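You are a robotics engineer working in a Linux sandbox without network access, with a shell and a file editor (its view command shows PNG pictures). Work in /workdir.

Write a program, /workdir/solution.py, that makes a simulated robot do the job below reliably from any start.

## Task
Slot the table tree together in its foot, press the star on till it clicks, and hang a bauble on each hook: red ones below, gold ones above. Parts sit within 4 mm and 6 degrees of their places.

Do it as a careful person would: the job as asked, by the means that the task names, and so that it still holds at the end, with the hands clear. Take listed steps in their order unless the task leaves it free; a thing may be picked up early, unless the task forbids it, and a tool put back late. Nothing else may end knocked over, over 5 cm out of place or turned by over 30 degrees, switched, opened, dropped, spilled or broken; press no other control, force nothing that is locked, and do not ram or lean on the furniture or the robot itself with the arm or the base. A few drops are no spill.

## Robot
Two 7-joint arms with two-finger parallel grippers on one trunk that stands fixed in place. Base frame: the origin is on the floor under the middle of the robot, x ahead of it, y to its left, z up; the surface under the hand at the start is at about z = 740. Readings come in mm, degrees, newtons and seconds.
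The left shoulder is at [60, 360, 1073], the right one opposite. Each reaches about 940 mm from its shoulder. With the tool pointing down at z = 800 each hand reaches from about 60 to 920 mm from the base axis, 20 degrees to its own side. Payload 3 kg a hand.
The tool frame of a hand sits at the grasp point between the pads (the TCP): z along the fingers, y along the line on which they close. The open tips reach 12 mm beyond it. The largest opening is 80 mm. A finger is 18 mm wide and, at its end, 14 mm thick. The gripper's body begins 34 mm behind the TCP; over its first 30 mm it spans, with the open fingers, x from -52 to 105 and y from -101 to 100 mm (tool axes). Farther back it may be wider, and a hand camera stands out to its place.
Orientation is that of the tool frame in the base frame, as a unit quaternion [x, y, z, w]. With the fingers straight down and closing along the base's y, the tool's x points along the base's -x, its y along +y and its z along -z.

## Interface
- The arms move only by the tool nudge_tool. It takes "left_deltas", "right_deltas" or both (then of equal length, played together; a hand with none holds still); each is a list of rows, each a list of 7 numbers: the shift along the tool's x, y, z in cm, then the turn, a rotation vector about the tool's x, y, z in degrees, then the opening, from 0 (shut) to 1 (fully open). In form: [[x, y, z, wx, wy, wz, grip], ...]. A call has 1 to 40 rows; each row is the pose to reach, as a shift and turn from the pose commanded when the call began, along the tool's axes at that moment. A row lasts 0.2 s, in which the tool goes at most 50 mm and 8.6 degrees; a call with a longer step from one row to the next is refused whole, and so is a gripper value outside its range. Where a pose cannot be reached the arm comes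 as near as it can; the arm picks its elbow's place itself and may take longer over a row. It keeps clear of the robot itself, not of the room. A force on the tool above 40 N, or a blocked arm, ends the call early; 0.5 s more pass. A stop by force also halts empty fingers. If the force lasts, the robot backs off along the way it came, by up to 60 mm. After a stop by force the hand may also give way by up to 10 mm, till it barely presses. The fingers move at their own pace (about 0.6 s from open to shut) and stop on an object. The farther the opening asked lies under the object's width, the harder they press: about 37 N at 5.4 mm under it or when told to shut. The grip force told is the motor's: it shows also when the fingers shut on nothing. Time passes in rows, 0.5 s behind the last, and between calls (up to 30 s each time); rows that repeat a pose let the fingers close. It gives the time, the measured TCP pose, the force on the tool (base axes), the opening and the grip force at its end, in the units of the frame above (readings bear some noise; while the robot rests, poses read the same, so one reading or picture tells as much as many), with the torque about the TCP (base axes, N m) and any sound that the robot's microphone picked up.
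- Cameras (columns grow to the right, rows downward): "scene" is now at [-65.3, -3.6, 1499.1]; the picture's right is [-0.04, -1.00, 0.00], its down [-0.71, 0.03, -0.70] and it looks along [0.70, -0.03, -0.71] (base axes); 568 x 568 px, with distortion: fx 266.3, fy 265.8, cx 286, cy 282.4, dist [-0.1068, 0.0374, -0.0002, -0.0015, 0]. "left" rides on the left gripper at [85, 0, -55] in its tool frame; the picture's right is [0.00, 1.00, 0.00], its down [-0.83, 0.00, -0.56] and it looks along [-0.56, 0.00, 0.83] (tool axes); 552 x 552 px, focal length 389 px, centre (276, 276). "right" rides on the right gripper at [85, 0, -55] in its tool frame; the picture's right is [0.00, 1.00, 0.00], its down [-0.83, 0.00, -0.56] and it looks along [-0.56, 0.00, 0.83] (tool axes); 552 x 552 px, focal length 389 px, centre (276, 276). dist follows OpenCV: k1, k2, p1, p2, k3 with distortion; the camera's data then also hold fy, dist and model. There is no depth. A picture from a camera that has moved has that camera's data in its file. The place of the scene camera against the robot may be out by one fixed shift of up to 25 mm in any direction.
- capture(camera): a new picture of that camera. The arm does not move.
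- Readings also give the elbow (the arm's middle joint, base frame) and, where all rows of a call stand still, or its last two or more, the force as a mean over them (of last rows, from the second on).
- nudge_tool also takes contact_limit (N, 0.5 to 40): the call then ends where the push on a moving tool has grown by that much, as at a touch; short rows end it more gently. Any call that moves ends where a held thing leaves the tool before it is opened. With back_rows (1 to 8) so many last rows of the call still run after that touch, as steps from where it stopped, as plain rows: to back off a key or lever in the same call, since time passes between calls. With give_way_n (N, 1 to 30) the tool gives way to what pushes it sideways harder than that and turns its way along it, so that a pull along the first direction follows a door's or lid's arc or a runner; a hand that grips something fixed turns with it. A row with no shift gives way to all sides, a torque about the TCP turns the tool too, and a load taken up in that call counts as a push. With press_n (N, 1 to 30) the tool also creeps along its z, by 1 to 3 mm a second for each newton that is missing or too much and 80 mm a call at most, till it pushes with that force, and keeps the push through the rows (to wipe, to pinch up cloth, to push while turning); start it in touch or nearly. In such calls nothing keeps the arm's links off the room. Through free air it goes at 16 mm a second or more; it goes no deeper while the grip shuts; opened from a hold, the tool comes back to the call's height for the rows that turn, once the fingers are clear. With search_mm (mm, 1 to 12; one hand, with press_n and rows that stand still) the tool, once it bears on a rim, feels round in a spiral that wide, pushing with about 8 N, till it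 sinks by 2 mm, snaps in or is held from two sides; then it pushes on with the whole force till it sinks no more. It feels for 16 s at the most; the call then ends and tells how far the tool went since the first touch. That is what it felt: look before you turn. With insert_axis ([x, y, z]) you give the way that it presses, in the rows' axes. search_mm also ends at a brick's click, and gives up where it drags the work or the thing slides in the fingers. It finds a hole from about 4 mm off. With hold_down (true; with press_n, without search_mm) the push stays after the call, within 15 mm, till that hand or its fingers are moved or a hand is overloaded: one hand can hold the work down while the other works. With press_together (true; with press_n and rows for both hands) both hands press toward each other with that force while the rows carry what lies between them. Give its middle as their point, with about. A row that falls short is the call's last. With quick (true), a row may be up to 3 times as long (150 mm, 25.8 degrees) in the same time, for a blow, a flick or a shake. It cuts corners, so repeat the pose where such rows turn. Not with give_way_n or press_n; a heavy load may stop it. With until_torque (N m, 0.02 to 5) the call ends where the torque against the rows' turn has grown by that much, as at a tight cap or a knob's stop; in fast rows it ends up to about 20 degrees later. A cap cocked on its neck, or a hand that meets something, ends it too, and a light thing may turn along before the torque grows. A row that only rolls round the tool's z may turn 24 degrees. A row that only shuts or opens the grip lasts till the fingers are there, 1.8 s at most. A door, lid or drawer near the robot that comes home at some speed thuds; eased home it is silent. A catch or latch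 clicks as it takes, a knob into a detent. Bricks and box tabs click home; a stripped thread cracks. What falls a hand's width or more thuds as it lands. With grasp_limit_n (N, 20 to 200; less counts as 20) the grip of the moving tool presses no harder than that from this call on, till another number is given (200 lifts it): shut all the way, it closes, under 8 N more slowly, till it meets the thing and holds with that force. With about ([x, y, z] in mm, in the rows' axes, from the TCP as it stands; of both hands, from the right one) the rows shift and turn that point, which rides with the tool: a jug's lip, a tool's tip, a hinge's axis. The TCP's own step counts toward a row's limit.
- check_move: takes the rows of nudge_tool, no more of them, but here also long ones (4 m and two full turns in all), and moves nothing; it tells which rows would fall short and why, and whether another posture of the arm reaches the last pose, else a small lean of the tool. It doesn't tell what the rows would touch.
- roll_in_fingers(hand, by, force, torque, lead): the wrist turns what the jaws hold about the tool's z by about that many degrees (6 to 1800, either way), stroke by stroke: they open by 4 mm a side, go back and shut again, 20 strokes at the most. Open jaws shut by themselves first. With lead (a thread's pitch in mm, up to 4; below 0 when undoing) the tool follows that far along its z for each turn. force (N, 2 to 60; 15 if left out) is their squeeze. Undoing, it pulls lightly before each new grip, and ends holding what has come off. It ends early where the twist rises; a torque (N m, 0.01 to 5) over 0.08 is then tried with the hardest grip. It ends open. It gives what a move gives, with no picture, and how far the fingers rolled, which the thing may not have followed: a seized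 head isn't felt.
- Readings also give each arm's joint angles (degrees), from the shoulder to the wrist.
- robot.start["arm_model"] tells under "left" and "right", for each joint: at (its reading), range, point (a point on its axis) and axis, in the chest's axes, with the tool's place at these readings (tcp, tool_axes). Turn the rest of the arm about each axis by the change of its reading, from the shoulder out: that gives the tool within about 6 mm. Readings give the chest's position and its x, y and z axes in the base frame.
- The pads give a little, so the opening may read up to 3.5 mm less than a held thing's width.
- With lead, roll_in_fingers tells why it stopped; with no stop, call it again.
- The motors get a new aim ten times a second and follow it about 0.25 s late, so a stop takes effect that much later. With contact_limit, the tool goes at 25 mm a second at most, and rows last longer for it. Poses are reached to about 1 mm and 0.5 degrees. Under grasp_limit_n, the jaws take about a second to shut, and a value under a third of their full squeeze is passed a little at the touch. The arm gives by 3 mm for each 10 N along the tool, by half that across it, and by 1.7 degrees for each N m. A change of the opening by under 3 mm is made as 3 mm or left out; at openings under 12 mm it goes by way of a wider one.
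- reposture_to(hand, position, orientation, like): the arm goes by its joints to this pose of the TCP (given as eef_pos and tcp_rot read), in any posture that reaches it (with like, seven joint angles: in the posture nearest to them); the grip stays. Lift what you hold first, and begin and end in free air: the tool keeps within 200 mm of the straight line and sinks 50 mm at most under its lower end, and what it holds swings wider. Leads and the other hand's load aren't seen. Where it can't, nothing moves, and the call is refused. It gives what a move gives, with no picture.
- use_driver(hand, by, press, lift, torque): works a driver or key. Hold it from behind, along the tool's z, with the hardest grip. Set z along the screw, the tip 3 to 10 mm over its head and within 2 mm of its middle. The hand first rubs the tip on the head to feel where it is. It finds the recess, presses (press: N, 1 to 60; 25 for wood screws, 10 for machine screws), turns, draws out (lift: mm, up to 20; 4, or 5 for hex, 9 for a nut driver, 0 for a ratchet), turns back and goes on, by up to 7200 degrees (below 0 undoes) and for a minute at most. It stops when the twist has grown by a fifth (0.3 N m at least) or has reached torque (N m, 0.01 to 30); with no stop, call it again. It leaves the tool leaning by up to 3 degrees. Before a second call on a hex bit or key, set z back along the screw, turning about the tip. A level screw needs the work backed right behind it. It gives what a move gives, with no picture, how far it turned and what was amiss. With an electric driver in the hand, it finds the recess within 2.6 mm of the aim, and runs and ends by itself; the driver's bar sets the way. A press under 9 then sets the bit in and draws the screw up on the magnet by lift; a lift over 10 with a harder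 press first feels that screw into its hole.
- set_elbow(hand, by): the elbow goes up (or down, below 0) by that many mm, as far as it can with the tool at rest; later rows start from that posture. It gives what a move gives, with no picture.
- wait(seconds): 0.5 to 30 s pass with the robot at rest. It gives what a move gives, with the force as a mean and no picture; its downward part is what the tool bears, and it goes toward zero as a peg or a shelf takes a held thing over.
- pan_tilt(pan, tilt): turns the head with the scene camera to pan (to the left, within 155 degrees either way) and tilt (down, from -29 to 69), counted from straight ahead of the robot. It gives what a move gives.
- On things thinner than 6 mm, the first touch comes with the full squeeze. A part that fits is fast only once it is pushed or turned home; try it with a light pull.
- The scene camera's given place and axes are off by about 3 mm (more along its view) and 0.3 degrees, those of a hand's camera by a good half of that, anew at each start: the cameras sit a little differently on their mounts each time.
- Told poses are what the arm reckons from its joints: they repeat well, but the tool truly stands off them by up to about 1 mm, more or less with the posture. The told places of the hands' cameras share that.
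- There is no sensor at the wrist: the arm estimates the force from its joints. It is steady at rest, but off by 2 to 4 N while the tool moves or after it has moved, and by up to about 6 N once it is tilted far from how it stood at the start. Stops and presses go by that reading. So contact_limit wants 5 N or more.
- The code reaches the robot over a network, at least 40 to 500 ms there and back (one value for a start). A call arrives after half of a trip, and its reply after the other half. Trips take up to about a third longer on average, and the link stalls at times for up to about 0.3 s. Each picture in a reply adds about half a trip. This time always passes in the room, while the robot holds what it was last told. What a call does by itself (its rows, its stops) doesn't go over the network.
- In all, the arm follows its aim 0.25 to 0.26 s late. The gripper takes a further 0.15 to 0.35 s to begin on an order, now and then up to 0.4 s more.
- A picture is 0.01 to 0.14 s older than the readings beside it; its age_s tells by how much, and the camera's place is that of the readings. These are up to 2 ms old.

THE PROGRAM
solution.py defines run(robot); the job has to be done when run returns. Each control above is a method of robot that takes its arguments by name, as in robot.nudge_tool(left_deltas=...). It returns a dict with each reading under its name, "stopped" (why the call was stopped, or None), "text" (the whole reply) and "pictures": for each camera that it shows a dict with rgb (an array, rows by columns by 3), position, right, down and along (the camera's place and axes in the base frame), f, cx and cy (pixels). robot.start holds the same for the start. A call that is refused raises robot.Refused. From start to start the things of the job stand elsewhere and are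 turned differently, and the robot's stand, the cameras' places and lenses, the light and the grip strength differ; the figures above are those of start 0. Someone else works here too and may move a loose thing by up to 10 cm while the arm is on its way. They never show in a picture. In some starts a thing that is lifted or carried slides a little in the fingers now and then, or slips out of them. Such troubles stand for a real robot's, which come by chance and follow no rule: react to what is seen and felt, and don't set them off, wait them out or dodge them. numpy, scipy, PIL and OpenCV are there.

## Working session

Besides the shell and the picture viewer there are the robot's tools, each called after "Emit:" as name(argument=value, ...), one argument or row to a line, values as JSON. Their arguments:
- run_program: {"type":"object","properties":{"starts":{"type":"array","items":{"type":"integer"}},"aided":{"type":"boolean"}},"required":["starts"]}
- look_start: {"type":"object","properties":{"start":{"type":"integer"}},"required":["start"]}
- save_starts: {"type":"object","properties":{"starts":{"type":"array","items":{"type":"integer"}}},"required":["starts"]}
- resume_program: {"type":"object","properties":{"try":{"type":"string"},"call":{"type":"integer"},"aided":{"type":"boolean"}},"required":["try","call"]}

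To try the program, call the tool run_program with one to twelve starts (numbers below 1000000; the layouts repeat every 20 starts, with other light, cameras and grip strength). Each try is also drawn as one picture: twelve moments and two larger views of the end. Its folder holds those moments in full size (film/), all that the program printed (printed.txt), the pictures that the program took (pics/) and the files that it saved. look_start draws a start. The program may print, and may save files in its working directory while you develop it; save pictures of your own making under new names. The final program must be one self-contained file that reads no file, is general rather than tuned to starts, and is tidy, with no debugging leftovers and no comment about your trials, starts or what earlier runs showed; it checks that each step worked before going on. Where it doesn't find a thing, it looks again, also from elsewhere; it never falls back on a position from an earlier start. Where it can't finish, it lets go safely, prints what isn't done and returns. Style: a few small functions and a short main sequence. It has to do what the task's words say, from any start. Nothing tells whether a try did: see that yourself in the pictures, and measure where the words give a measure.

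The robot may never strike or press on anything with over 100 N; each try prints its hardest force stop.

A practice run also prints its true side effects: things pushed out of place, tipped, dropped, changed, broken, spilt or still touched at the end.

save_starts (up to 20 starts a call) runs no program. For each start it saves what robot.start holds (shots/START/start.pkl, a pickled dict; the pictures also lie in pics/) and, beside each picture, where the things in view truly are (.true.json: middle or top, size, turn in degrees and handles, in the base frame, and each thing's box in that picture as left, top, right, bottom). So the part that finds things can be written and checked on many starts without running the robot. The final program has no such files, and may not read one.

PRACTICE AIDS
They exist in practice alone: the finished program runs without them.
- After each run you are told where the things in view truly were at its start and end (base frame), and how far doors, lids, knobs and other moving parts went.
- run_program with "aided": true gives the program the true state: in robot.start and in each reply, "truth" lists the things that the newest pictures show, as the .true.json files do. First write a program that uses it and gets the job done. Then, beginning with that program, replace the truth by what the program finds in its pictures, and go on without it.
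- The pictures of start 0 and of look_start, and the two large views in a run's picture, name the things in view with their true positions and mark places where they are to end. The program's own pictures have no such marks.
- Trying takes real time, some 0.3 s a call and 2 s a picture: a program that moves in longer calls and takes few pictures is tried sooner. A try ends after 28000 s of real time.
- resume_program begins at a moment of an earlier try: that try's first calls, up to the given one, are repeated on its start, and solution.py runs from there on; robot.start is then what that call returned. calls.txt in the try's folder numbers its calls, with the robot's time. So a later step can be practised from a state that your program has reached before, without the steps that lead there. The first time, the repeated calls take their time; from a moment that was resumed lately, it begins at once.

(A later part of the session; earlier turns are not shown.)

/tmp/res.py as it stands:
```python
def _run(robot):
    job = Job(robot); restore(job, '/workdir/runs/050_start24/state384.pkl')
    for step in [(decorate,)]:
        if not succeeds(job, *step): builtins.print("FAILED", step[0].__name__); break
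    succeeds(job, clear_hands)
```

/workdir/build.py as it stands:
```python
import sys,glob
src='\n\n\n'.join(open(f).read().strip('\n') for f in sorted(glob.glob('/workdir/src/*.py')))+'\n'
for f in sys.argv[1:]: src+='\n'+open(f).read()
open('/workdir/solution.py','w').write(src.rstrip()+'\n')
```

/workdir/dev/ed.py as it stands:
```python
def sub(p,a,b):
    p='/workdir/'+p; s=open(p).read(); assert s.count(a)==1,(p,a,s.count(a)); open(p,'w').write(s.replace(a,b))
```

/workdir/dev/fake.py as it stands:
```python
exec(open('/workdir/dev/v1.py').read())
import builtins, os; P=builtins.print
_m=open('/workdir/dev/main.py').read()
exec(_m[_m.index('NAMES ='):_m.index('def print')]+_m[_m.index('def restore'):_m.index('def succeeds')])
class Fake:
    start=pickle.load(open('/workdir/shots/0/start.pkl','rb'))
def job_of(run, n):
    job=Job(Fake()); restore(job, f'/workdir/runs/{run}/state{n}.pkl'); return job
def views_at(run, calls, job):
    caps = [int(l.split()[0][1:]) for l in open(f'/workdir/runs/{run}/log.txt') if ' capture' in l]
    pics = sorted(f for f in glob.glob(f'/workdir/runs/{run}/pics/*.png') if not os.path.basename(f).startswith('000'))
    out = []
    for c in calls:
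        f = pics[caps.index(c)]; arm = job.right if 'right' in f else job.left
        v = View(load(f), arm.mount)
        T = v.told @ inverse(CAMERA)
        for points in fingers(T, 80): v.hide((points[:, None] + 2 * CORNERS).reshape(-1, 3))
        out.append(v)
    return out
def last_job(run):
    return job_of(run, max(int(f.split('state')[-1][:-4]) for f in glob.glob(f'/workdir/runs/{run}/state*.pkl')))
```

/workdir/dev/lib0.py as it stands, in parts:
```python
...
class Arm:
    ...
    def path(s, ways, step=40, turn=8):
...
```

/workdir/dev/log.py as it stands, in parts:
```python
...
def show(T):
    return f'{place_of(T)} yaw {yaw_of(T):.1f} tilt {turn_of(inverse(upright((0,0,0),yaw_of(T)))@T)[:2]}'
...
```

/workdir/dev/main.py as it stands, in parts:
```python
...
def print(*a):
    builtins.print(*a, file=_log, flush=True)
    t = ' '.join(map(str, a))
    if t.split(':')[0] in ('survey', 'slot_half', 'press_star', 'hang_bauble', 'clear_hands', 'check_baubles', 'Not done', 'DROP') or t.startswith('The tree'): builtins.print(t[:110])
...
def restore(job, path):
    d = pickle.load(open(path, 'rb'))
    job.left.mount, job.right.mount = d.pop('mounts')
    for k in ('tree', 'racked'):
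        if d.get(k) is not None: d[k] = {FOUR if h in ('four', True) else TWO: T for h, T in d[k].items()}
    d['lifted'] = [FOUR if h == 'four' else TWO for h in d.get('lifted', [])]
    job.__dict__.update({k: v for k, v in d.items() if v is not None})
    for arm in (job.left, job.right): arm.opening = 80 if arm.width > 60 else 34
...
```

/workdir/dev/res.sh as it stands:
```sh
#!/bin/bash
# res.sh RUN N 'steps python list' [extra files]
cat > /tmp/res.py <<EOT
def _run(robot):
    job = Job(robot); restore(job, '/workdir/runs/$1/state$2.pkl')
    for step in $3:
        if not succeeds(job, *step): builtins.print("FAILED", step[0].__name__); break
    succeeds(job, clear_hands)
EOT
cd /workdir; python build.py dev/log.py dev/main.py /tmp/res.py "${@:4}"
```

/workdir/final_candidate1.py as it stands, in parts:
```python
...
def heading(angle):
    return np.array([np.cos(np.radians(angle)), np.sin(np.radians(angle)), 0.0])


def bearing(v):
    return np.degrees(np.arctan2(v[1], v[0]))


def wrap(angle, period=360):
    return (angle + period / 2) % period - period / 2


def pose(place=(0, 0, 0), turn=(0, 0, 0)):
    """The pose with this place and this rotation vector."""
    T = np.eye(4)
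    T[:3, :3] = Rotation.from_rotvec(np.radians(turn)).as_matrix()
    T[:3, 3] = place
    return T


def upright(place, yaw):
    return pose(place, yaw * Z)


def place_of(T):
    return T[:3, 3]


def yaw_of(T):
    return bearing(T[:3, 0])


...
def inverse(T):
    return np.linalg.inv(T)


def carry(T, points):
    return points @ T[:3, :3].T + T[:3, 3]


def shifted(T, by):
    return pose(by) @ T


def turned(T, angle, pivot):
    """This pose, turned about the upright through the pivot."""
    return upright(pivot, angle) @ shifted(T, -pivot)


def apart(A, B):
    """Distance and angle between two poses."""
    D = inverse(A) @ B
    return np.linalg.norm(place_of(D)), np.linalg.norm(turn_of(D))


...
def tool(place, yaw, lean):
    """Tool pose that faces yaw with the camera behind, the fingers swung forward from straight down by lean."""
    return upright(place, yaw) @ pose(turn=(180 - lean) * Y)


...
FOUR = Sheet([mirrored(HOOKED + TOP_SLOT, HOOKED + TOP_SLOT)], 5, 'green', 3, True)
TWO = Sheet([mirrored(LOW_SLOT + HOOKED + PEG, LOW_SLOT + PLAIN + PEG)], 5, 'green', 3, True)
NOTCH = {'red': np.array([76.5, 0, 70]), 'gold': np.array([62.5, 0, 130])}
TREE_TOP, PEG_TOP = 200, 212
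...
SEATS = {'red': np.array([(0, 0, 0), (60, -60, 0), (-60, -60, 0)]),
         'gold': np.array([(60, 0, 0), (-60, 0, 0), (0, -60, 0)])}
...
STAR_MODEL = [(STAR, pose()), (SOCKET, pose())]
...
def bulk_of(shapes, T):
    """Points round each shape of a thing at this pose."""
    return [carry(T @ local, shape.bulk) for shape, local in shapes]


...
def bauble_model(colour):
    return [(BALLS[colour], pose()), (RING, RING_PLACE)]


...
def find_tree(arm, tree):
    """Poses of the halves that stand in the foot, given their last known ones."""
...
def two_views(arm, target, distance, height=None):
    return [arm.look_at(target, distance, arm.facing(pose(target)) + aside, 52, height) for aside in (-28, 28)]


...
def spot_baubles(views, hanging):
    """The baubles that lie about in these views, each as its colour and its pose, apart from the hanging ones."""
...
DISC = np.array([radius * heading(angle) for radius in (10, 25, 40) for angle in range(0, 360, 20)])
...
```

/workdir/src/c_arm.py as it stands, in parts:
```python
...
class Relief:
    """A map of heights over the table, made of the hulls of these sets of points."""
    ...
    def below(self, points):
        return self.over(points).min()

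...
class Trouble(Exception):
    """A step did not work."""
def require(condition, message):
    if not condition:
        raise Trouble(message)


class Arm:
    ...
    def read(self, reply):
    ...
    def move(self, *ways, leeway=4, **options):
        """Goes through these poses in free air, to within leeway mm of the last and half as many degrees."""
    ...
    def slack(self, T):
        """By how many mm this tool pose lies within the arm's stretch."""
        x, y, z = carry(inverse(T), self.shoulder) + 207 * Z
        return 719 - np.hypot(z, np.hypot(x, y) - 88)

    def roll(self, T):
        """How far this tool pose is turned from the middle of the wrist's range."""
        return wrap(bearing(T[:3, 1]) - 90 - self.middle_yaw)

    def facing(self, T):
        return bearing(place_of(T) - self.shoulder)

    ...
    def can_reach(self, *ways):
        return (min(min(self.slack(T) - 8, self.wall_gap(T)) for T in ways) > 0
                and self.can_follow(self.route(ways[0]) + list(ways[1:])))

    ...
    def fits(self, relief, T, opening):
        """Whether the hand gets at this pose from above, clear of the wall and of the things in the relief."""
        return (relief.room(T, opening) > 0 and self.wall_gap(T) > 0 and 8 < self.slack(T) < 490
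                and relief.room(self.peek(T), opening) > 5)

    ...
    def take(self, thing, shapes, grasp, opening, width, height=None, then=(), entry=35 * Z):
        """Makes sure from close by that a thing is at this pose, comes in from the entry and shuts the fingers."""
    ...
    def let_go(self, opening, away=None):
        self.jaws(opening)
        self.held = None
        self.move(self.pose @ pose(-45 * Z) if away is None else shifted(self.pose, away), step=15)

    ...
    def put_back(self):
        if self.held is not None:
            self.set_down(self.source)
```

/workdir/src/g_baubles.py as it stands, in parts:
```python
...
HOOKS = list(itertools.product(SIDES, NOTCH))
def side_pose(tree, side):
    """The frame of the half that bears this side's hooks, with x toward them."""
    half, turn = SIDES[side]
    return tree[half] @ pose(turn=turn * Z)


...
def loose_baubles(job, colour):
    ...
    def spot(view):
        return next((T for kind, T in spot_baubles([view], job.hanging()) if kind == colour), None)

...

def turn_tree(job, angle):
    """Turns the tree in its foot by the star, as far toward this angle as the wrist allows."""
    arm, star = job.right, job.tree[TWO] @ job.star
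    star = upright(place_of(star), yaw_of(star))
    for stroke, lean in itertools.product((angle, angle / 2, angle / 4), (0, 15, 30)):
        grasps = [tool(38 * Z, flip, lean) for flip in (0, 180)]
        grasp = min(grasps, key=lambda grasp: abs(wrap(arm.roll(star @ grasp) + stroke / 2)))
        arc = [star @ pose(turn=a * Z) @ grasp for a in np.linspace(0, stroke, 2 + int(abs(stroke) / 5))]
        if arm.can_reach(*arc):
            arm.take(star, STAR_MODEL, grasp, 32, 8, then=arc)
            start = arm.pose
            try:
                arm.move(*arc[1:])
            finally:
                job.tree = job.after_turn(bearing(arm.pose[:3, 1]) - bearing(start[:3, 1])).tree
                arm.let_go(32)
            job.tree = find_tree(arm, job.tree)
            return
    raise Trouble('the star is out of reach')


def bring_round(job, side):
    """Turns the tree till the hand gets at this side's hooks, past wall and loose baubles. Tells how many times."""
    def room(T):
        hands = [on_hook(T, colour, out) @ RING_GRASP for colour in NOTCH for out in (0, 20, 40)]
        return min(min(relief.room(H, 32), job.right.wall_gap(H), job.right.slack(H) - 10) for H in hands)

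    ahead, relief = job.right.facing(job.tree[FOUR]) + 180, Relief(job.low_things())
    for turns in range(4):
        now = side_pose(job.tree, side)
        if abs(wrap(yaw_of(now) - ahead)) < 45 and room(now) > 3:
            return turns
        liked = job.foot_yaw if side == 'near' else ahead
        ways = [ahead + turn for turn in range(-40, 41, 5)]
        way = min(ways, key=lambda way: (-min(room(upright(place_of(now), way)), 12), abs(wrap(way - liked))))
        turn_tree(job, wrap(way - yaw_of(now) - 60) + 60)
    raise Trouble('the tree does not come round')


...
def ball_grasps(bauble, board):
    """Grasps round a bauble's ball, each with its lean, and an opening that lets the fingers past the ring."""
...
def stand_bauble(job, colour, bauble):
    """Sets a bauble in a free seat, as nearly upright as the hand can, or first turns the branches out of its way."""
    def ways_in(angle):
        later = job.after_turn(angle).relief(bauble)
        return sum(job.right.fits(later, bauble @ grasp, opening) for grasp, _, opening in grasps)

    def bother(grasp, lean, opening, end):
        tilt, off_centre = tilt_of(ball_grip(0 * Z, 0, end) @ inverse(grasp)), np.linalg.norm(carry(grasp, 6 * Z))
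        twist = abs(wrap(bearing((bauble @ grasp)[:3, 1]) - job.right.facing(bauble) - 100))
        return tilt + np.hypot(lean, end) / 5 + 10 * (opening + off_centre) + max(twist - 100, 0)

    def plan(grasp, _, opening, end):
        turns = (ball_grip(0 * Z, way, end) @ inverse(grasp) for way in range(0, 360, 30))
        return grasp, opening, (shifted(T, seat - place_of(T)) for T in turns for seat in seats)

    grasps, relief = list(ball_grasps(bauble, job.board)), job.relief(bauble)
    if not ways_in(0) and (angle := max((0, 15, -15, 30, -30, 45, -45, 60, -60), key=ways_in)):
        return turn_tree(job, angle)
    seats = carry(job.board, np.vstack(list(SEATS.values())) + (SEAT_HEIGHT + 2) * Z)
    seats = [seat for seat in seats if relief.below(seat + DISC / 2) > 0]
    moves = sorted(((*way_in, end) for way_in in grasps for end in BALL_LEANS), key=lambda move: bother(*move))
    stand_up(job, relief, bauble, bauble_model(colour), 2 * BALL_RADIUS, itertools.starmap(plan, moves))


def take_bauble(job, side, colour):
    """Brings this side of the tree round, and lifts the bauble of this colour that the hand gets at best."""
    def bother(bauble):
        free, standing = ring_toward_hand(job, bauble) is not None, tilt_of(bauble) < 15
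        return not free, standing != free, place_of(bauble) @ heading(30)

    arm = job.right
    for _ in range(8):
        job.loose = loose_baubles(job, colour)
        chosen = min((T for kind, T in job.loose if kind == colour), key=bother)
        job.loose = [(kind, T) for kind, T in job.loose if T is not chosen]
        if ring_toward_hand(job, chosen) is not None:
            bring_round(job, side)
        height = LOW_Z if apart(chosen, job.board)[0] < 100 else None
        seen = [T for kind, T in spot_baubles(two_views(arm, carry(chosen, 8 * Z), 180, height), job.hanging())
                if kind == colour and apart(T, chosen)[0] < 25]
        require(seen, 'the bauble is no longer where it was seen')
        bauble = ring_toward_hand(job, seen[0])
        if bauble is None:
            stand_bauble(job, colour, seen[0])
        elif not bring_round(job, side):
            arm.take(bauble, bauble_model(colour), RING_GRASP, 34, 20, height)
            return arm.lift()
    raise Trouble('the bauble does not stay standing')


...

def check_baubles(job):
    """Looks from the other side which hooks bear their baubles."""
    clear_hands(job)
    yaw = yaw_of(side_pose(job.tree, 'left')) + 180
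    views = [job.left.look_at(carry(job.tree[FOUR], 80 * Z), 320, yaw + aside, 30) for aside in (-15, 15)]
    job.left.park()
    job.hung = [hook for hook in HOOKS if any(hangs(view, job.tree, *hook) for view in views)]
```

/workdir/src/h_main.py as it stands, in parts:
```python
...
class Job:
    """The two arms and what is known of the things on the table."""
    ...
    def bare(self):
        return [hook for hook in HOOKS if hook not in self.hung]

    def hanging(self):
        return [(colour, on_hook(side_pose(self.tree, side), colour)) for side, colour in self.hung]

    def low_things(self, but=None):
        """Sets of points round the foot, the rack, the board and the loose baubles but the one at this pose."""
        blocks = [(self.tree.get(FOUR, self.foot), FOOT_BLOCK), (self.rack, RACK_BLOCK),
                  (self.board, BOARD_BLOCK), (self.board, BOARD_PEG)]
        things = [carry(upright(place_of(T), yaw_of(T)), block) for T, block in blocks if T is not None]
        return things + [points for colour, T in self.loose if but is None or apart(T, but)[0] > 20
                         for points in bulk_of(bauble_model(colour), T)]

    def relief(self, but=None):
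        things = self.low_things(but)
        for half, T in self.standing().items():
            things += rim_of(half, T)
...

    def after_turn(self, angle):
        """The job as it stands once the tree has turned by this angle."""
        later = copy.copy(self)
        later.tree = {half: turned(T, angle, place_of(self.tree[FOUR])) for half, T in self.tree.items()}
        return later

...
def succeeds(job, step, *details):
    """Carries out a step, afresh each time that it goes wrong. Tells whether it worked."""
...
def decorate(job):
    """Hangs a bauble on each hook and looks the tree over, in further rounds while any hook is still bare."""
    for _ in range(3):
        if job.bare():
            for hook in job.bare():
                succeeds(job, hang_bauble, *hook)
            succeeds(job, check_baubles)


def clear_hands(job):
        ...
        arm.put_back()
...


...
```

```bash
cd /workdir; g(){ grep -n "==\|hang_bauble:\|spot_baubles\|DROP\|fit_halves" runs/062_start$1/log.txt | sed -n "/$2/,\$p" | sed 's/fit_halves \([0-9.]*\) four \(\[[^]]*\]\) yaw \([-0-9.]*\).*/tree \1 \2 \3/; s/spot_baubles//; s/  */ /g; s/\.\([] ]\)/\1/g' | head -$3 | cut -c1-160; }; g 29 "call 459" 30; echo; g 33 "call 399" 1; g 33 "near', 'red" 22; echo; g 27 "call 237" 14
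```

```text
449:DROP: hang_bauble call 459 from [543.9 -95.1 826.6]
453:hang_bauble: the held thing left the tool
467: tree 0.80 [731.9 25.5 746.2] -43.9
474: r[506 -48 767]y37t1 g[646 -59 757]y-133t6 g[637 43 768]y-47t129
479: g[650 -59 753]y122t18 g[651 62 753]y11t98
480:hang_bauble: the bauble is no longer where it was seen
493: tree 0.78 [731.8 25.5 746.7] -43.8
500: r[506 -48 767]y-142t1 g[646 -60 757]y51t3 g[637 41 770]y129t132
505: g[649 -58 754]y-60t19 g[651 62 754]y11t98
506:hang_bauble: the bauble is no longer where it was seen
507:== hang_bauble ['near', 'red'] call 524 t 813.1
520: tree 0.77 [731.6 25.5 746.5] -43.9
528: r[506 -48 766]y38t0 g[646 -59 757]y-128t3 g[637 40 770]y128t132
543: tree 0.85 [730.7 27.4 746.4] -159.5
548: r[507 -48 767]y38t0 g[650 -58 754]y-134t2
569:== hang_bauble ['near', 'gold'] call 589 t 908.7
576: tree 0.80 [730.4 27.1 746.6] -159.6
584: g[644 -60 758]y36t72 g[634 41 771]y2t91
589: g[649 -58 754]y-134t2 g[648 63 754]y-115t108
606: g[ 413 -123 767]y96t6 g[635 44 770]y-128t144
611: g[ 413 -123 766]y91t5
631:== check_baubles [] call 653 t 1006.5
647:== hang_bauble ['left', 'gold'] call 664 t 1024.2
658: tree 0.72 [730.8 27.2 746.3] -159.6
665: g[635 44 768]y36t99
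670: g[649 64 754]y166t89
671:hang_bauble: the bauble is no longer where it was seen
684: tree 0.74 [731 27.6 746.3] -159.6
692: g[634 44 768]y135t130
697: g[649 64 753]y-140t97

395:DROP: hang_bauble call 399 from [583 -73.9 861.8]
467:== hang_bauble ['near', 'red'] call 475 t 675.4
473: tree 0.68 [680.3 -6.3 746.5] -54.5
482: r[602 -40 755]y-9t98 g[ 435 -157 767]y-87t53
489: r[603 -40 753]y-45t73
490:hang_bauble: the hand has no room to pick it up
504: tree 0.70 [680.3 -6.3 746.7] -54.1
513: r[602 -40 756]y-8t98 g[ 435 -157 767]y-88t53
520: r[603 -40 753]y171t99
521:hang_bauble: the hand has no room to pick it up
535: tree 0.71 [680.2 -6.4 746.7] -54.2
543: r[602 -40 755]y172t98 g[ 435 -157 766]y-89t54
550: r[603 -40 753]y172t99
551:hang_bauble: the hand has no room to pick it up
565: tree 0.70 [680.1 -6.4 746.8] -54.1
573: r[603 -40 755]y171t99 g[ 435 -157 766]y92t53
580: r[603 -40 753]y172t99
581:hang_bauble: the hand has no room to pick it up
582:== hang_bauble ['near', 'gold'] call 605 t 860.6
596: tree 0.71 [680.2 -6.4 746.5] -54.3
605: r[602 -40 755]y172t98 g[ 435 -157 767]y-88t53
620: tree 0.76 [677.8 -7.7 747.6] -114.2
625: g[ 435 -157 767]y91t54

238:DROP: hang_bauble call 237 from [563.9 -25.3 861.3]
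242:hang_bauble: the held thing left the tool
255: tree 0.90 [677.6 3.2 746.8] 14.2
262: r[526 -77 767]y-107t7 r[ 550 -158 767]y62t2 r[571 -29 754]y-172t80 g[ 578 -106 767]y-122t1 g[ 522 -212 767]y-124t3 g[ 497 -129 767]y62t2
267: r[526 -77 767]y71t6 r[ 550 -158 767]y-118t2 r[572 -29 754]y-166t80 g[ 522 -211 767]y70t3 g[ 497 -130 767]y-118t2 g[ 578 -105 767]y-118t1
288:== hang_bauble ['far', 'gold'] call 287 t 503.6
294: tree 0.86 [678.3 3.2 746.2] 14.2
302: r[526 -77 767]y73t7 r[571 -29 754]y8t81 g[ 578 -106 767]y54t2 g[ 521 -212 767]y-124t3 g[ 497 -130 767]y-118t3
307: g[ 497 -130 767]y62t2 g[ 521 -211 767]y-120t3 g[ 578 -105 767]y-123t1
328:== hang_bauble ['left', 'red'] call 325 t 566.0
334: tree 0.79 [677.7 3.3 746.5] 14.2
341: r[526 -77 767]y73t7 r[571 -29 755]y11t80 g[ 578 -106 767]y-123t2 g[ 497 -129 767]y60t3
346: r[526 -77 767]y73t7 r[572 -28 753]y18t78 g[ 497 -131 766]y-92t26 g[ 579 -106 767]y62t4
347:hang_bauble: the hand has no room to pick it up
```

```bash
cd /workdir && python build.py && cat > dev/v15.py <<'EOF'
exec(open('/workdir/dev/fake.py').read())
import cv2, sys
def case(run, line, colour='red'):
    L=[l for l in open(f'/workdir/runs/{run}/log.txt')]
    state=[int(l.split('call ')[1].split()[0]) for l in L[:line] if l.startswith('==')][-1]
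    job = job_of(run, state)
    caps=[int(l.split()[0][1:]) for l in L[:line] if ' capture' in l]
    V = views_at(run, caps[-2:], job); W = views_at(run, caps[-4:-2], job)
    job.loose = spot_baubles(W, job.hanging()); bs = spot_baubles(V, job.hanging())
    T = min([T for c,T in bs if c==colour], key=lambda T: T[2,3])
    return job, T, V
if __name__ == '__main__':
    ims=[]
    last=[i for i,l in enumerate(open('/workdir/runs/062_start33/log.txt')) if 'no room' in l][-1]
    for run,line in (('062_start33',490),('062_start33',last),('062_start27',347)):
        job,T,V = case(run,line)
        ims += [cv2.resize(v.rgb,(380,380)) for v in V[:1]]
        grasps = list(ball_grasps(T, job.board))
        P(run, place_of(T), T[:3,2], yaw_of(job.tree[FOUR]), [sum(job.right.fits(r, T@g, o) for g,_,o in grasps) for r in [job.after_turn(a).relief(T) for a in range(-90,91,15)]])
        low = Relief(job.low_things(T)); P('  without tree', sum(job.right.fits(low, T@g, o) for g,_,o in grasps))
        low = Relief(job.low_things(T)[1:]); P('  without foot', sum(job.right.fits(low, T@g, o) for g,_,o in grasps))
    cv2.imwrite('/workdir/pics/x.png', np.hstack(ims)[...,::-1])
EOF
python dev/v15.py 2>&1 | grep -v spot_b
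```

```text
Traceback (most recent call last):
  File "/workdir/dev/v15.py", line 16, in <module>
    job,T,V = case(run,line)
              ~~~~^^^^^^^^^^
  File "/workdir/dev/v15.py", line 10, in case
    T = min([T for c,T in bs if c==colour], key=lambda T: T[2,3])
ValueError: min() iterable argument is empty
```

View /workdir/pics/x.png

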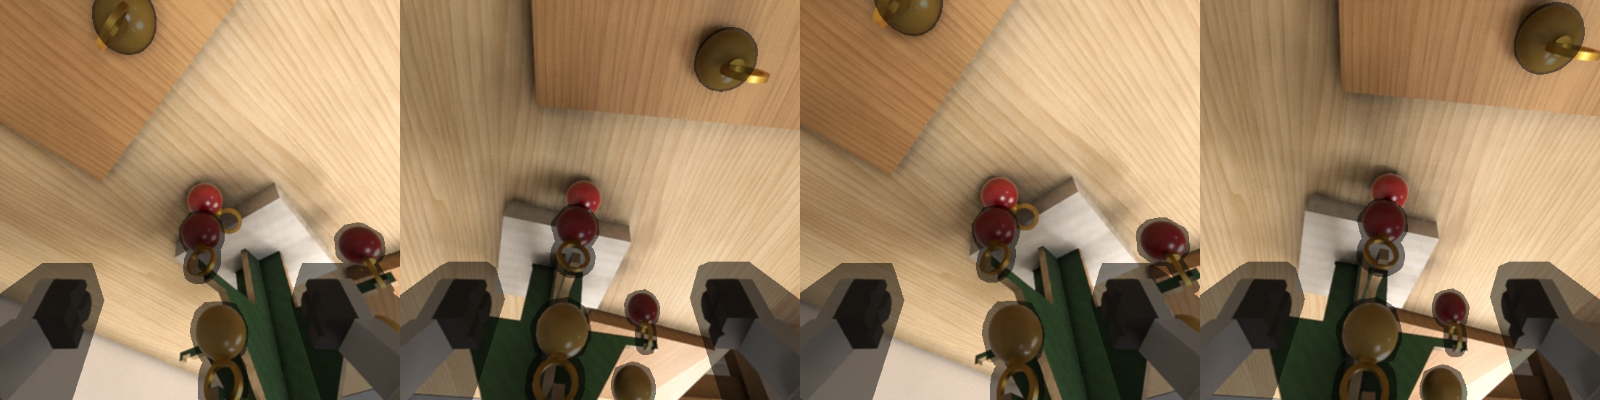

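```bash
cd /workdir && for r in 062_start33 062_start27; do ls runs/$r/pics/*.png | wc -l; grep -c " capture" runs/$r/log.txt; ls runs/$r/pics/*.png | sed -n '1,6p;$p' | xargs -n1 basename | tr '\n' ' '; done; sed -n '476,490p' runs/062_start33/log.txt | cut -c1-100
```

```text
210
207
000_left.png 000_right.png 000_scene.png 006_scene.png 009_right.png 013_right.png 987_right.png 204
201
000_left.png 000_right.png 000_scene.png 006_scene.png 009_right.png 013_right.png 976_left.png   #485 t=687.2 r 9  p=[405.7, -126.1, 958.5] F=[2.2, 1.2, 0.3] w=79.5 q=[-97, 20, 129, 152, -28, 41,
  #486 elbow right 688.3 [-106, 18, 139, 153, -21, 39, 51] None
  #487 capture {'camera': 'right'}
  #489 t=691.8 r 13  p=[451.3, -216.7, 959.1] F=[3.1, -1.6, -0.7] w=79.5 q=[-96, 32, 112, 151, -39, 
  #490 elbow right 693.5 [-128, 16, 146, 153, -11, 38, -28] None
  #491 capture {'camera': 'right'}
  spot_baubles r[602. -40. 755.]y-9t98 g[ 435. -157.  767.]y-87t53
  #493 t=698.7 r 18  p=[568.4, -35.5, 860.8] F=[2.2, 0.6, -0.1] w=79.5 q=[-111, -32, 143, 117, 28, 3
  #494 elbow right 699.7 [-116, -30, 149, 117, 22, 36, 15] None
  #495 capture {'camera': 'right'}
  #497 t=705.6 r 25  p=[585.0, -62.1, 862.7] F=[2.1, -0.3, 0.1] w=79.5 q=[-114, -31, 143, 117, 33, 3
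  #498 elbow right 706.7 [-119, -30, 148, 117, 29, 37, -49] None
  #499 capture {'camera': 'right'}
  spot_baubles r[603. -40. 753.]y-45t73
hang_bauble: the hand has no room to pick it up
```

```bash
cd /workdir && python - <<'EOF'
s=open('dev/fake.py').read()
s=s.replace("""pics = sorted(f for f in glob.glob(f'/workdir/runs/{run}/pics/*.png') if not os.path.basename(f).startswith('000'))""","""pics = sorted((f for f in glob.glob(f'/workdir/runs/{run}/pics/*.png') if not os.path.basename(f).startswith('000')), key=lambda f: int(os.path.basename(f).split('_')[0]))""")
open('dev/fake.py','w').write(s)
EOF
python dev/v15.py 2>&1 | grep -v spot_b
```

```text
062_start33 [603.2 -40.3 753.3] [-0.2  0.9  0.3] -54.00450751923235 [np.int64(0), np.int64(0), np.int64(0), np.int64(0), np.int64(0), np.int64(0), np.int64(0), np.int64(0), np.int64(0), np.int64(0), np.int64(0), np.int64(0), np.int64(0)]
  without tree 19
  without foot 65
062_start33 [601.7 -40.  753.1] [-0.2  0.9  0.4] -114.23640186596914 [np.int64(0), np.int64(0), np.int64(0), np.int64(0), np.int64(0), np.int64(0), np.int64(0), np.int64(0), np.int64(0), np.int64(0), np.int64(0), np.int64(0), np.int64(0)]
  without tree 16
  without foot 67
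062_start27 [572.1 -28.3 753. ] [-0.2 -1.   0.2] 14.152620393343348 [np.int64(0), np.int64(0), np.int64(0), np.int64(0), np.int64(0), np.int64(0), np.int64(0), np.int64(0), np.int64(0), np.int64(0), np.int64(0), np.int64(0), np.int64(8)]
  without tree 91
  without foot 96
```

View /workdir/pics/x.png

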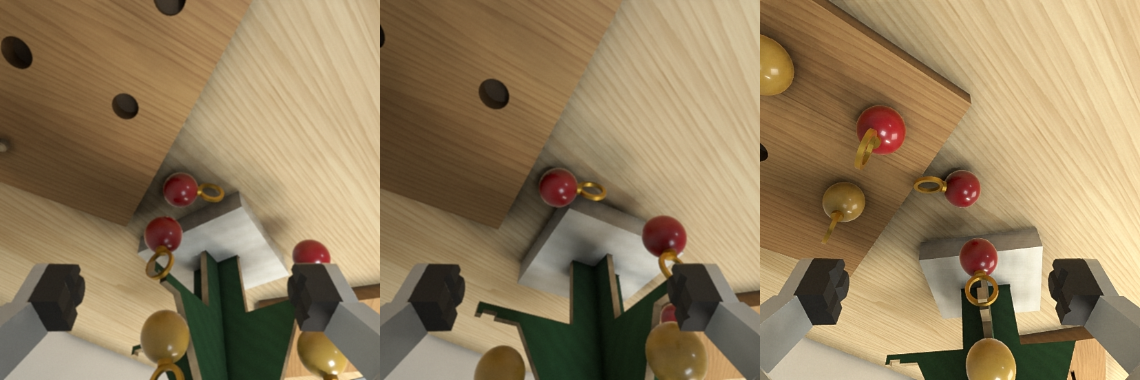

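```bash
cd /workdir && cat dev/v14.py | head -50; nproc
```

```text
exec(open('/workdir/dev/fake.py').read())
def lying(p,yaw,flip=0,t=109): return upright(p,yaw)@pose(turn=t*X)
for n,p,yaws in ((0,(570,-59,753),(81,-99)),(630,(621,-5,753),(-27,153))):
    job=job_of('054_start24',n); job.loose=[]
    P('board',show(job.board),'tree',show(job.tree[FOUR]), 'in board', carry(inverse(job.board),np.array(p,float)))
    for yaw in yaws:
        B=lying(p,yaw); g=list(ball_grasps(B,job.board)); t=time.time()
        P(yaw,[int(sum(job.right.fits(r,B@G,o) for G,_,o in g)) for r in [job.after_turn(a).relief(B) for a in (0,15,-15,30,-30,45,-45,60,-60)]], round(time.time()-t,1))
2
```

```bash
cd /workdir && cat > dev/v16.py <<'EOF'
exec(open('/workdir/dev/fake.py').read())
import sys
def lying(p,yaw,t): return upright(p,yaw)@pose(turn=t*X)
def samples(seed, n, rmax=135):
    rng=np.random.default_rng(seed)
    jobs=[last_job(r) for r in ('062_start21','062_start27','062_start29','062_start24','062_start25','062_start33','057_start22','057_start26','057_start28')]
    while n:
        job=copy.copy(jobs[rng.integers(len(jobs))]); k=rng.integers(6); job.hung=HOOKS[:k]; job.loose=[]
        ahead=job.right.facing(job.tree[FOUR])+180
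        job=job.after_turn(wrap(ahead+rng.uniform(-30,30)-yaw_of(side_pose(job.tree,HOOKS[k][0]))))
        p=place_of(job.tree[FOUR])*(1,1,0)+rng.uniform(62,rmax)*heading(ahead+rng.uniform(-75,75))+753*Z
        B=lying(p,rng.uniform(0,360),rng.choice([75,100]))
        low=Relief(job.low_things())
        if low.below(p+(DISC[:18]*1.0))<5 or low.below(np.vstack(bulk_of(bauble_model('red')[1:],B)))<-6: continue
        n-=1; yield job,B
def ways(job,B,grasps,angle,shift=0*X):
    later=job.after_turn(angle); later.tree={h:shifted(T,shift) for h,T in later.tree.items()}
    r=later.relief(B)
    return any(r.room(B@G,o)>0 and job.right.fits(r,B@G,o) for G,_,o in grasps)
if __name__=='__main__':
    out=[]
    for job,B in samples(int(sys.argv[1]),60):
        low=Relief(job.low_things()[1:]); g=[x for x in ball_grasps(B,job.board) if low.room(B@x[0],x[2])>0]
        a0=ways(job,B,g,0)
        a=a0 or any(ways(job,B,g,t) for t in (15,-15,30,-30,45,-45,60,-60))
        b=a or any(ways(job,B,g,t) for t in range(75,300,15))
        away=bearing(place_of(job.tree[FOUR])-place_of(B))
        d=a or any(ways(job,B,g,t,40*heading(away+w)) for w in (0,45,-45) for t in (0,30,-30))
        out.append((a0,a,b,d,len(g)>0,round(np.linalg.norm((place_of(B)-place_of(job.tree[FOUR]))[:2]))))
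    o=np.array(out); P('now, ±60, any turn, slide, without tree&foot', o[:,:5].mean(0).round(2).tolist()); P(sorted(o[o[:,2]==0][:,5].tolist()))
EOF
(timeout 570 python dev/v16.py 1 & timeout 570 python dev/v16.py 2; wait) 2>&1 | tail
```

```text
now, ±60, any turn, slide, without tree&foot [0.73, 1.0, 1.0, 1.0, 1.0]
[]
now, ±60, any turn, slide, without tree&foot [0.75, 0.97, 0.98, 1.0, 1.0]
[69]
```

```bash
cd /workdir && python - <<'EOF'
s=open('dev/v16.py').read()
s=s.replace("job.loose=[]\n","""job.loose=[]
        for c in NOTCH:
            left=3-sum(h[1]==c for h in HOOKS[:k+1]); seats=sorted(carry(job.board,SEATS[c]+10*Z),key=lambda p:-p@heading(30))
            job.loose+=[(c,upright(p,yaw_of(job.board))) for p in seats[:left]]
""")
s=s.replace("heading(ahead+rng.uniform(-75,75))","heading(bearing(place_of(job.board)-place_of(job.tree[FOUR]))+rng.uniform(-30,30))")
open('dev/v16.py','w').write(s)
EOF
(timeout 570 python dev/v16.py 1 & timeout 570 python dev/v16.py 2; wait) 2>&1 | tail
```

```text
now, ±60, any turn, slide, without tree&foot [0.67, 0.93, 0.98, 1.0, 1.0]
[75]
now, ±60, any turn, slide, without tree&foot [0.53, 0.95, 0.97, 1.0, 1.0]
[70, 77]
```

```bash
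cd /workdir && tail -4 runs/062_start33/log.txt | cut -c1-120; grep "==" runs/062_start33/log.txt | tail -3; cat > /tmp/t3.py <<'EOF'
def _run(robot):
    import glob
    job = Job(robot); n = max(int(f.split('state')[-1][:-4]) for f in glob.glob('/workdir/runs/062_start33/state*.pkl'))
    restore(job, f'/workdir/runs/062_start33/state{n}.pkl'); arm = job.right
    for way, angle in ((30, 0), (120, 0), (250, 30)):
        job.tree = find_tree(arm, job.tree); before = job.tree[FOUR]
        star = job.tree[TWO] @ job.star; star = upright(place_of(star), yaw_of(star))
        grasp = min([tool(38 * Z, flip, 0) for flip in (0, 180)], key=lambda grasp: abs(wrap(arm.roll(star @ grasp) + angle / 2)))
        arc = [shifted(star @ pose(turn=s * angle * Z), s * 35 * heading(way)) @ grasp for s in np.linspace(0, 1, 10)]
        arm.take(star, STAR_MODEL, grasp, 32, 8, then=arc); start = arm.pose
        arm.move(*arc[1:]); job.tree = {h: arm.pose @ inverse(start) @ T for h, T in job.tree.items()}
        arm.let_go(32)
        job.tree = find_tree(arm, job.tree)
        builtins.print(way, 'closing', round(bearing(start[:3, 1])), show(before), '->', show(job.tree[FOUR]), show(job.tree[TWO]))
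    check_baubles(job); builtins.print(job.bare())
EOF
python build.py dev/log.py dev/main.py /tmp/t3.py
```

```text
  fit86 hangs red n=1 share=0.00 [646.4 -77.4 787.5] yaw 65.7 tilt [-0.3  0.1]
  fit87 hangs gold n=1 share=0.98 [651.5 -63.8 845. ] yaw 65.7 tilt [-0.3  0.1]
== clear_hands [] call 982 t 1392.3
Not done: hang a red bauble on the near side.
== hang_bauble ['near', 'red'] call 833 t 1183.0
== check_baubles [] call 961 t 1359.0
== clear_hands [] call 982 t 1392.3
```

Emit:
resume_program(
  try="062_start33",
  call=982,
  aided=true,
)

```text
start 33: the program ran to its end; ended at 1500 s after 83 calls; force stops 0; side effects: none; picture: runs/063_start33/film.png
truly, at the start (base frame, mm): tree foot middle [679.0, -4.0, 750.0], turned -113.0 degrees; four-hook tree half middle [840.0, 127.0, 844.0], turned -161.0 degrees; two-hook tree half middle [834.0, 210.0, 850.0], turned -161.0 degrees; hanging bauble middle [484.0, -48.0, 776.0], turned -115.0 degrees; hanging bauble middle [512.0, -127.0, 776.0], turned -115.0 degrees; hanging bauble middle [458.0, -102.0, 776.0], turned -115.0 degrees; hanging bauble middle [538.0, -73.0, 776.0], turned -115.0 degrees; hanging bauble middle [432.0, -156.0, 776.0], turned -115.0 degrees; hanging bauble middle [487.0, -182.0, 776.0], turned -115.0 degrees; tree star middle [567.0, -153.0, 785.0], turned 155.0 degrees; bauble board middle [512.0, -127.0, 751.0], turned -115.0 degrees; tree board middle [842.0, 170.0, 748.0], turned -161.0 degrees
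truly, at the end (base frame, mm): tree foot middle [661.0, 6.0, 750.0], turned -86.0 degrees; four-hook tree half middle [662.0, 6.0, 846.0], turned -86.0 degrees; two-hook tree half middle [651.0, 5.0, 852.0], turned -176.0 degrees; hanging bauble middle [586.0, 0.0, 795.0], turned -171.0 degrees; hanging bauble middle [656.0, 84.0, 795.0], turned 94.0 degrees; hanging bauble middle [667.0, -57.0, 855.0], turned 94.0 degrees; hanging bauble middle [598.0, 0.0, 856.0], turned -176.0 degrees; hanging bauble middle [602.0, -29.0, 752.0], turned 172.0 degrees; hanging bauble middle [657.0, 67.0, 855.0], turned 94.0 degrees; tree star middle [662.0, 6.0, 975.0], turned 107.0 degrees; bauble board middle [514.0, -128.0, 751.0], turned -115.0 degrees
30 closing 78 [678.1  -7.7 747.6] yaw -114.2 tilt [ 0.3 -0.1] -> [690.3   4.1 747.3] yaw -115.0 tilt [ 2.8 -0.1] [690.5   4.6 748.2] yaw 155.0 tilt [-0.1  2.9]
120 closing 78 [690.    3.9 747.8] yaw -115.0 tilt [ 3.  -0.1] -> [674.1  33.1 747.7] yaw -114.4 tilt [ 0.4 -0.1] [675.   33.5 746.6] yaw 154.8 tilt [0.1 0.1]
250 closing 77 [674.2  33.2 747.5] yaw -114.3 tilt [ 0.2 -0. ] -> [662.5   4.7 747.3] yaw -85.5 tilt [ 0.2 -0.1] [662.9   5.4 746.8] yaw -175.3 tilt [-0.2  0.2]
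[('near', 'red')]
```

```bash
cd /workdir; ls runs/062_start24; cat > dev/lean.py <<'EOF'
import re,glob,sys
import numpy as np
for f in sorted(glob.glob('runs/*/log.txt')):
    if int(f[5:8])<int(sys.argv[1]): continue
    out=[]; step=''
    for l in open(f):
        if l.startswith('=='): step=l.split()[1][0]; out.append('|')
        m=re.search(r'fit_halves (\S+) four \[([^]]*)\] yaw \S+ tilt \[([^]]*)\] two \[([^]]*)\] yaw \S+ tilt \[([^]]*)\]',l)
        if m and step in 'ph' and step:
            t=max(np.hypot(*map(float,m.group(k).split())) for k in (3,5)); out.append(f'{t:.0f}' if t>0.95 else '.')
    s=''.join(out)
    if re.search('[1-9]',s): print(f[5:16],s)
    else: print(f[5:16][-6:],end=' ') if 0 else None
EOF
python dev/lean.py 20; ls runs | grep -c "^0[2-6]"
```

```text
calls.txt
film
film.png
fit12.jpg
fit17.jpg
fit22.jpg
fit23.jpg
fit25.jpg
fit27.jpg
fit29.jpg
fit32.jpg
fit34.jpg
fit37.jpg
fit40.jpg
fit42.jpg
fit45.jpg
fit46.jpg
fit49.jpg
fit50.jpg
fit51.jpg
fit52.jpg
fit54.jpg
fit57.jpg
fit59.jpg
fit62.jpg
fit63.jpg
fit64.jpg
log.txt
pics
printed.txt
solution.py
state0.pkl
state136.pkl
state173.pkl
state310.pkl
state347.pkl
state40.pkl
state452.pkl
state491.pkl
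state709.pkl
state749.pkl
state760.pkl
state85.pkl
026_start22 ||||.1.111.|
029_start23 ||||.|....||.||3333|
056_start24 ||....|.|..2|2||
057_start26 ||||.|..|...|...|.|.3|3||
105
```

```bash
cd /workdir && cat > /tmp/e.py <<'EOF'
exec(open('/workdir/dev/ed.py').read())
s = open('src/g_baubles.py').read()
a, b = s.index('def turn_tree'), s.index('def bring_round')
s = s[:a] + '''def move_tree(job, angle, by=0 * X):
    """Takes the tree by the star, sets it upright, slides it by so much and turns it as far as the wrist allows."""
    arm, star = job.right, job.tree[TWO] @ job.star
    star = upright(place_of(star), yaw_of(star))
    way = (place_of(job.tree[FOUR]) + by - place_of(star)) * (1, 1, 0)
    for stroke, lean in itertools.product((angle, angle / 2, angle / 4), (0, 15, 30)):
        grasps = [tool(38 * Z, flip, lean) for flip in (0, 180)]
        grasp = min(grasps, key=lambda grasp: abs(wrap(arm.roll(star @ grasp) + stroke / 2)))
        shares = np.linspace(0, 1, 2 + int(max(abs(stroke) / 5, np.linalg.norm(way) / 4)))
        arc = [shifted(star, share * way) @ pose(turn=share * stroke * Z) @ grasp for share in shares]
        if arm.can_reach(*arc):
            arm.take(star, STAR_MODEL, grasp, 32, 8, then=arc)
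            start = arm.pose
            try:
                arm.move(*arc[1:])
            finally:
                job.tree = job.after_move(bearing(arm.pose[:3, 1]) - bearing(start[:3, 1]), by).tree
                arm.let_go(32)
            job.tree = find_tree(arm, job.tree)
            return
    raise Trouble('the star is out of reach')


def tree_moves(job):
    """Turns and slides that leave the tree near its place, within reach and clear of other things: the least first."""
    now, others = place_of(job.tree[FOUR]), Relief(job.low_things()[1:])
    places = [place_of(job.foot) + far * heading(way) for far in (20, 38) for way in range(0, 360, 45)]
    places = [p for p in places if others.below(p + 1.8 * DISC) > 0
              and job.right.slack(tool(p + (TREE_TOP + 38) * Z, job.right.facing(pose(p)), 0)) > 20]
    return [(angle, p - now) for p in [now, *places] for angle in (0, 15, -15, 30, -30, 45, -45, 60, -60)]


''' + s[b:]
open('src/g_baubles.py', 'w').write(s)
sub('src/g_baubles.py', "        turn_tree(job, wrap(way", "        move_tree(job, wrap(way")
sub('src/g_baubles.py', '''or first turns the branches out of its way."""
    def ways_in(angle):
        later = job.after_turn(angle).relief(bauble)
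        return sum(job.right.fits(later, bauble @ grasp, opening) for grasp, _, opening in grasps)
''', '''or first moves the tree out of its way."""
    def ways_in(relief):
        return sum(job.right.fits(relief, bauble @ grasp, opening) for grasp, _, opening in grasps)
''')
sub('src/g_baubles.py', '''    if not ways_in(0) and (angle := max((0, 15, -15, 30, -30, 45, -45, 60, -60), key=ways_in)):
        return turn_tree(job, angle)
''', '''    if not ways_in(relief):
        move = max(tree_moves(job), key=lambda move: min(ways_in(job.after_move(*move).relief(bauble)), 6))
        if move[0] or move[1].any():
            return move_tree(job, *move)
''')
sub('src/g_baubles.py', '''        seen = [T for kind, T in spot_baubles(two_views(arm, carry(chosen, 8 * Z), 180, height), job.hanging())
                if kind == colour and apart(T, chosen)[0] < 25]
''', '''        seen = spot_baubles(two_views(arm, carry(chosen, 8 * Z), 180, height), job.hanging())
        seen = sorted((T for kind, T in seen if kind == colour), key=lambda T: apart(T, chosen))
''')
sub('src/g_baubles.py', '''    """Looks from the other side which hooks bear their baubles."""
    clear_hands(job)
''', '''    """Rights the tree if it leans in its slots, and looks from the other side which hooks bear their baubles."""
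    job.right.put_back()
    job.tree = find_tree(job.right, job.tree)
    if max(map(tilt_of, job.tree.values())) > 1.2:
        move_tree(job, 0)
    clear_hands(job)
''')
sub('src/h_main.py', '''    def after_turn(self, angle):
        """The job as it stands once the tree has turned by this angle."""
        later = copy.copy(self)
        later.tree = {half: turned(T, angle, place_of(self.tree[FOUR])) for half, T in self.tree.items()}
''', '''    def after_move(self, angle, by):
        """The job as it stands once the tree has turned by this angle and slid by so much."""
        later = copy.copy(self)
        later.tree = {half: shifted(turned(T, angle, place_of(self.tree[FOUR])), by) for half, T in self.tree.items()}
''')
EOF
python /tmp/e.py; sed -i 's/check_baubles/check_tree/' src/*.py dev/main.py; python build.py; cat > /tmp/a.py <<'EOF'
__name__='x'
exec(open('/workdir/dev/v15.py').read())
last=[i for i,l in enumerate(open('/workdir/runs/062_start33/log.txt')) if 'no room' in l][-1]
for run,line in (('062_start33',490),('062_start33',last),('062_start27',347)):
    job,T,V = case(run,line); t=time.time()
    job.loose=[(c,B) for c,B in job.loose if apart(B,T)[0]>25]
    grasps = list(ball_grasps(T, job.board)); out={}
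    for a,by in tree_moves(job):
        r=job.after_move(a,by).relief(T); out.setdefault(tuple(by[:2].round().tolist()),[]).append(int(sum(job.right.fits(r, T@g, o) for g,_,o in grasps)))
    P(run, round(time.time()-t), out)
EOF
python /tmp/a.py | grep -v spot_b
```

```text
062_start33 6 {(0.0, 0.0): [0, 0, 0, 0, 0, 0, 0, 0, 0], (18.0, 1.0): [0, 0, 0, 1, 0, 0, 0, 0, 1], (12.0, 15.0): [0, 0, 0, 1, 0, 3, 5, 0, 5], (-2.0, 21.0): [0, 0, 0, 0, 0, 1, 4, 0, 0], (-16.0, 15.0): [0, 0, 0, 0, 0, 0, 0, 0, 0], (-22.0, 1.0): [0, 0, 0, 0, 0, 0, 0, 0, 0], (12.0, -13.0): [0, 0, 0, 0, 0, 0, 0, 0, 0], (36.0, 1.0): [0, 3, 8, 3, 14, 3, 6, 10, 5], (25.0, 28.0): [12, 8, 6, 12, 12, 9, 12, 9, 15], (-2.0, 39.0): [0, 0, 2, 1, 13, 9, 13, 10, 7], (-29.0, 28.0): [0, 0, 0, 0, 2, 0, 0, 1, 0], (25.0, -26.0): [0, 0, 0, 0, 0, 0, 0, 0, 0]}
062_start33 6 {(0.0, 0.0): [0, 0, 0, 0, 0, 0, 0, 0, 0], (20.0, 3.0): [1, 0, 0, 0, 0, 0, 0, 0, 0], (14.0, 17.0): [4, 6, 0, 0, 0, 0, 0, 0, 1], (-0.0, 23.0): [1, 5, 0, 1, 0, 0, 0, 0, 0], (-14.0, 17.0): [0, 0, 0, 0, 0, 0, 0, 0, 0], (-20.0, 3.0): [0, 0, 0, 0, 0, 0, 0, 0, 0], (14.0, -11.0): [0, 0, 0, 0, 0, 0, 0, 0, 0], (38.0, 3.0): [5, 6, 7, 14, 3, 13, 13, 2, 19], (27.0, 30.0): [15, 13, 20, 12, 15, 12, 10, 12, 13], (-0.0, 41.0): [5, 13, 0, 13, 0, 2, 2, 0, 15], (-27.0, 30.0): [0, 0, 0, 1, 0, 0, 0, 0, 7], (27.0, -24.0): [0, 0, 0, 0, 0, 0, 0, 0, 0]}
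062_start27 8 {(0.0, 0.0): [0, 0, 0, 0, 0, 0, 0, 0, 0], (20.0, 1.0): [2, 2, 6, 3, 13, 1, 2, 4, 3], (14.0, 15.0): [4, 1, 13, 2, 5, 3, 4, 5, 4], (-0.0, 21.0): [0, 0, 2, 0, 4, 1, 2, 4, 1], (-14.0, 15.0): [0, 0, 0, 0, 1, 0, 0, 0, 0], (-20.0, 1.0): [0, 0, 0, 0, 0, 0, 0, 0, 0], (-14.0, -14.0): [0, 0, 0, 0, 0, 0, 0, 0, 0], (-0.0, -19.0): [0, 0, 0, 0, 0, 0, 0, 0, 0], (14.0, -14.0): [0, 0, 1, 0, 2, 0, 0, 0, 0], (38.0, 1.0): [12, 12, 17, 8, 26, 11, 9, 35, 9], (27.0, 27.0): [18, 12, 29, 12, 30, 15, 13, 12, 14], (-0.0, 39.0): [6, 4, 9, 2, 9, 6, 6, 8, 5], (-27.0, 27.0): [0, 0, 1, 0, 0, 0, 0, 0, 0], (-38.0, 1.0): [0, 0, 0, 0, 0, 0, 0, 0, 0], (-0.0, -37.0): [0, 0, 0, 0, 0, 0, 0, 0, 0], (27.0, -26.0): [0, 0, 5, 0, 9, 0, 7, 29, 0]}
```

```bash
cd /workdir && sed -i 's/check_tree/check_baubles/' src/*.py && sed -i "s/'check_tree'/'check_baubles', 'right_tree'/" dev/main.py && cat > /tmp/e.py <<'EOF'
exec(open('/workdir/dev/ed.py').read())
sub('src/g_baubles.py', '''def check_baubles(job):
    """Rights the tree if it leans in its slots, and looks from the other side which hooks bear their baubles."""
    job.right.put_back()
    job.tree = find_tree(job.right, job.tree)
    if max(map(tilt_of, job.tree.values())) > 1.2:
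        move_tree(job, 0)
''', '''def right_tree(job):
    """Sets the tree upright if it leans in its slots."""
    def leans():
        return max(map(tilt_of, job.tree.values())) > 1.2

    job.right.put_back()
    job.tree = find_tree(job.right, job.tree)
    if leans():
        move_tree(job, 0)
        require(not leans(), 'the tree still leans')


def check_baubles(job):
    """Looks from the other side which hooks bear their baubles."""
''')
sub('src/g_baubles.py', "require(seen, 'the bauble is no", "require(seen and apart(seen[0], chosen)[0] < 50, 'the bauble is no")
sub('src/h_main.py', '''            succeeds(job, check_baubles)
''', '''            succeeds(job, right_tree)
            succeeds(job, check_baubles)
''')
EOF
python /tmp/e.py; dev/res.sh 062_start33 982 '[(decorate,)]'; grep "==" runs/062_start29/log.txt runs/057_start26/log.txt | grep clear
```

```text
runs/062_start29/log.txt:== clear_hands [] call 942 t 1424.3
runs/057_start26/log.txt:== clear_hands [] call 688 t 997.8
```

Emit:
resume_program(
  try="062_start33",
  call=982,
  aided=true,
)

```text
start 33: the program ran to its end; ended at 1675 s after 199 calls; force stops 0; side effects: none; picture: runs/064_start33/film.png
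truly, at the start (base frame, mm): tree foot middle [679.0, -4.0, 750.0], turned -113.0 degrees; four-hook tree half middle [840.0, 127.0, 844.0], turned -161.0 degrees; two-hook tree half middle [834.0, 210.0, 850.0], turned -161.0 degrees; hanging bauble middle [484.0, -48.0, 776.0], turned -115.0 degrees; hanging bauble middle [512.0, -127.0, 776.0], turned -115.0 degrees; hanging bauble middle [458.0, -102.0, 776.0], turned -115.0 degrees; hanging bauble middle [538.0, -73.0, 776.0], turned -115.0 degrees; hanging bauble middle [432.0, -156.0, 776.0], turned -115.0 degrees; hanging bauble middle [487.0, -182.0, 776.0], turned -115.0 degrees; tree star middle [567.0, -153.0, 785.0], turned 155.0 degrees; bauble board middle [512.0, -127.0, 751.0], turned -115.0 degrees; tree board middle [842.0, 170.0, 748.0], turned -161.0 degrees
truly, at the end (base frame, mm): tree foot middle [691.0, 3.0, 750.0], turned -114.0 degrees; four-hook tree half middle [691.0, 3.0, 846.0], turned -114.0 degrees; two-hook tree half middle [682.0, 8.0, 852.0], turned 155.0 degrees; hanging bauble middle [623.0, 33.0, 796.0], turned 160.0 degrees; hanging bauble middle [723.0, 74.0, 795.0], turned 66.0 degrees; hanging bauble middle [666.0, -54.0, 855.0], turned 68.0 degrees; hanging bauble middle [635.0, 29.0, 855.0], turned 158.0 degrees; hanging bauble middle [660.0, -68.0, 795.0], turned -113.0 degrees; hanging bauble middle [717.0, 60.0, 855.0], turned 66.0 degrees; tree star middle [692.0, 3.0, 975.0], turned 78.0 degrees; bauble board middle [514.0, -128.0, 751.0], turned -115.0 degrees
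```

```bash
cd /workdir && dev/res.sh 062_start29 942 '[(decorate,)]'
```

```text
(no output)
```

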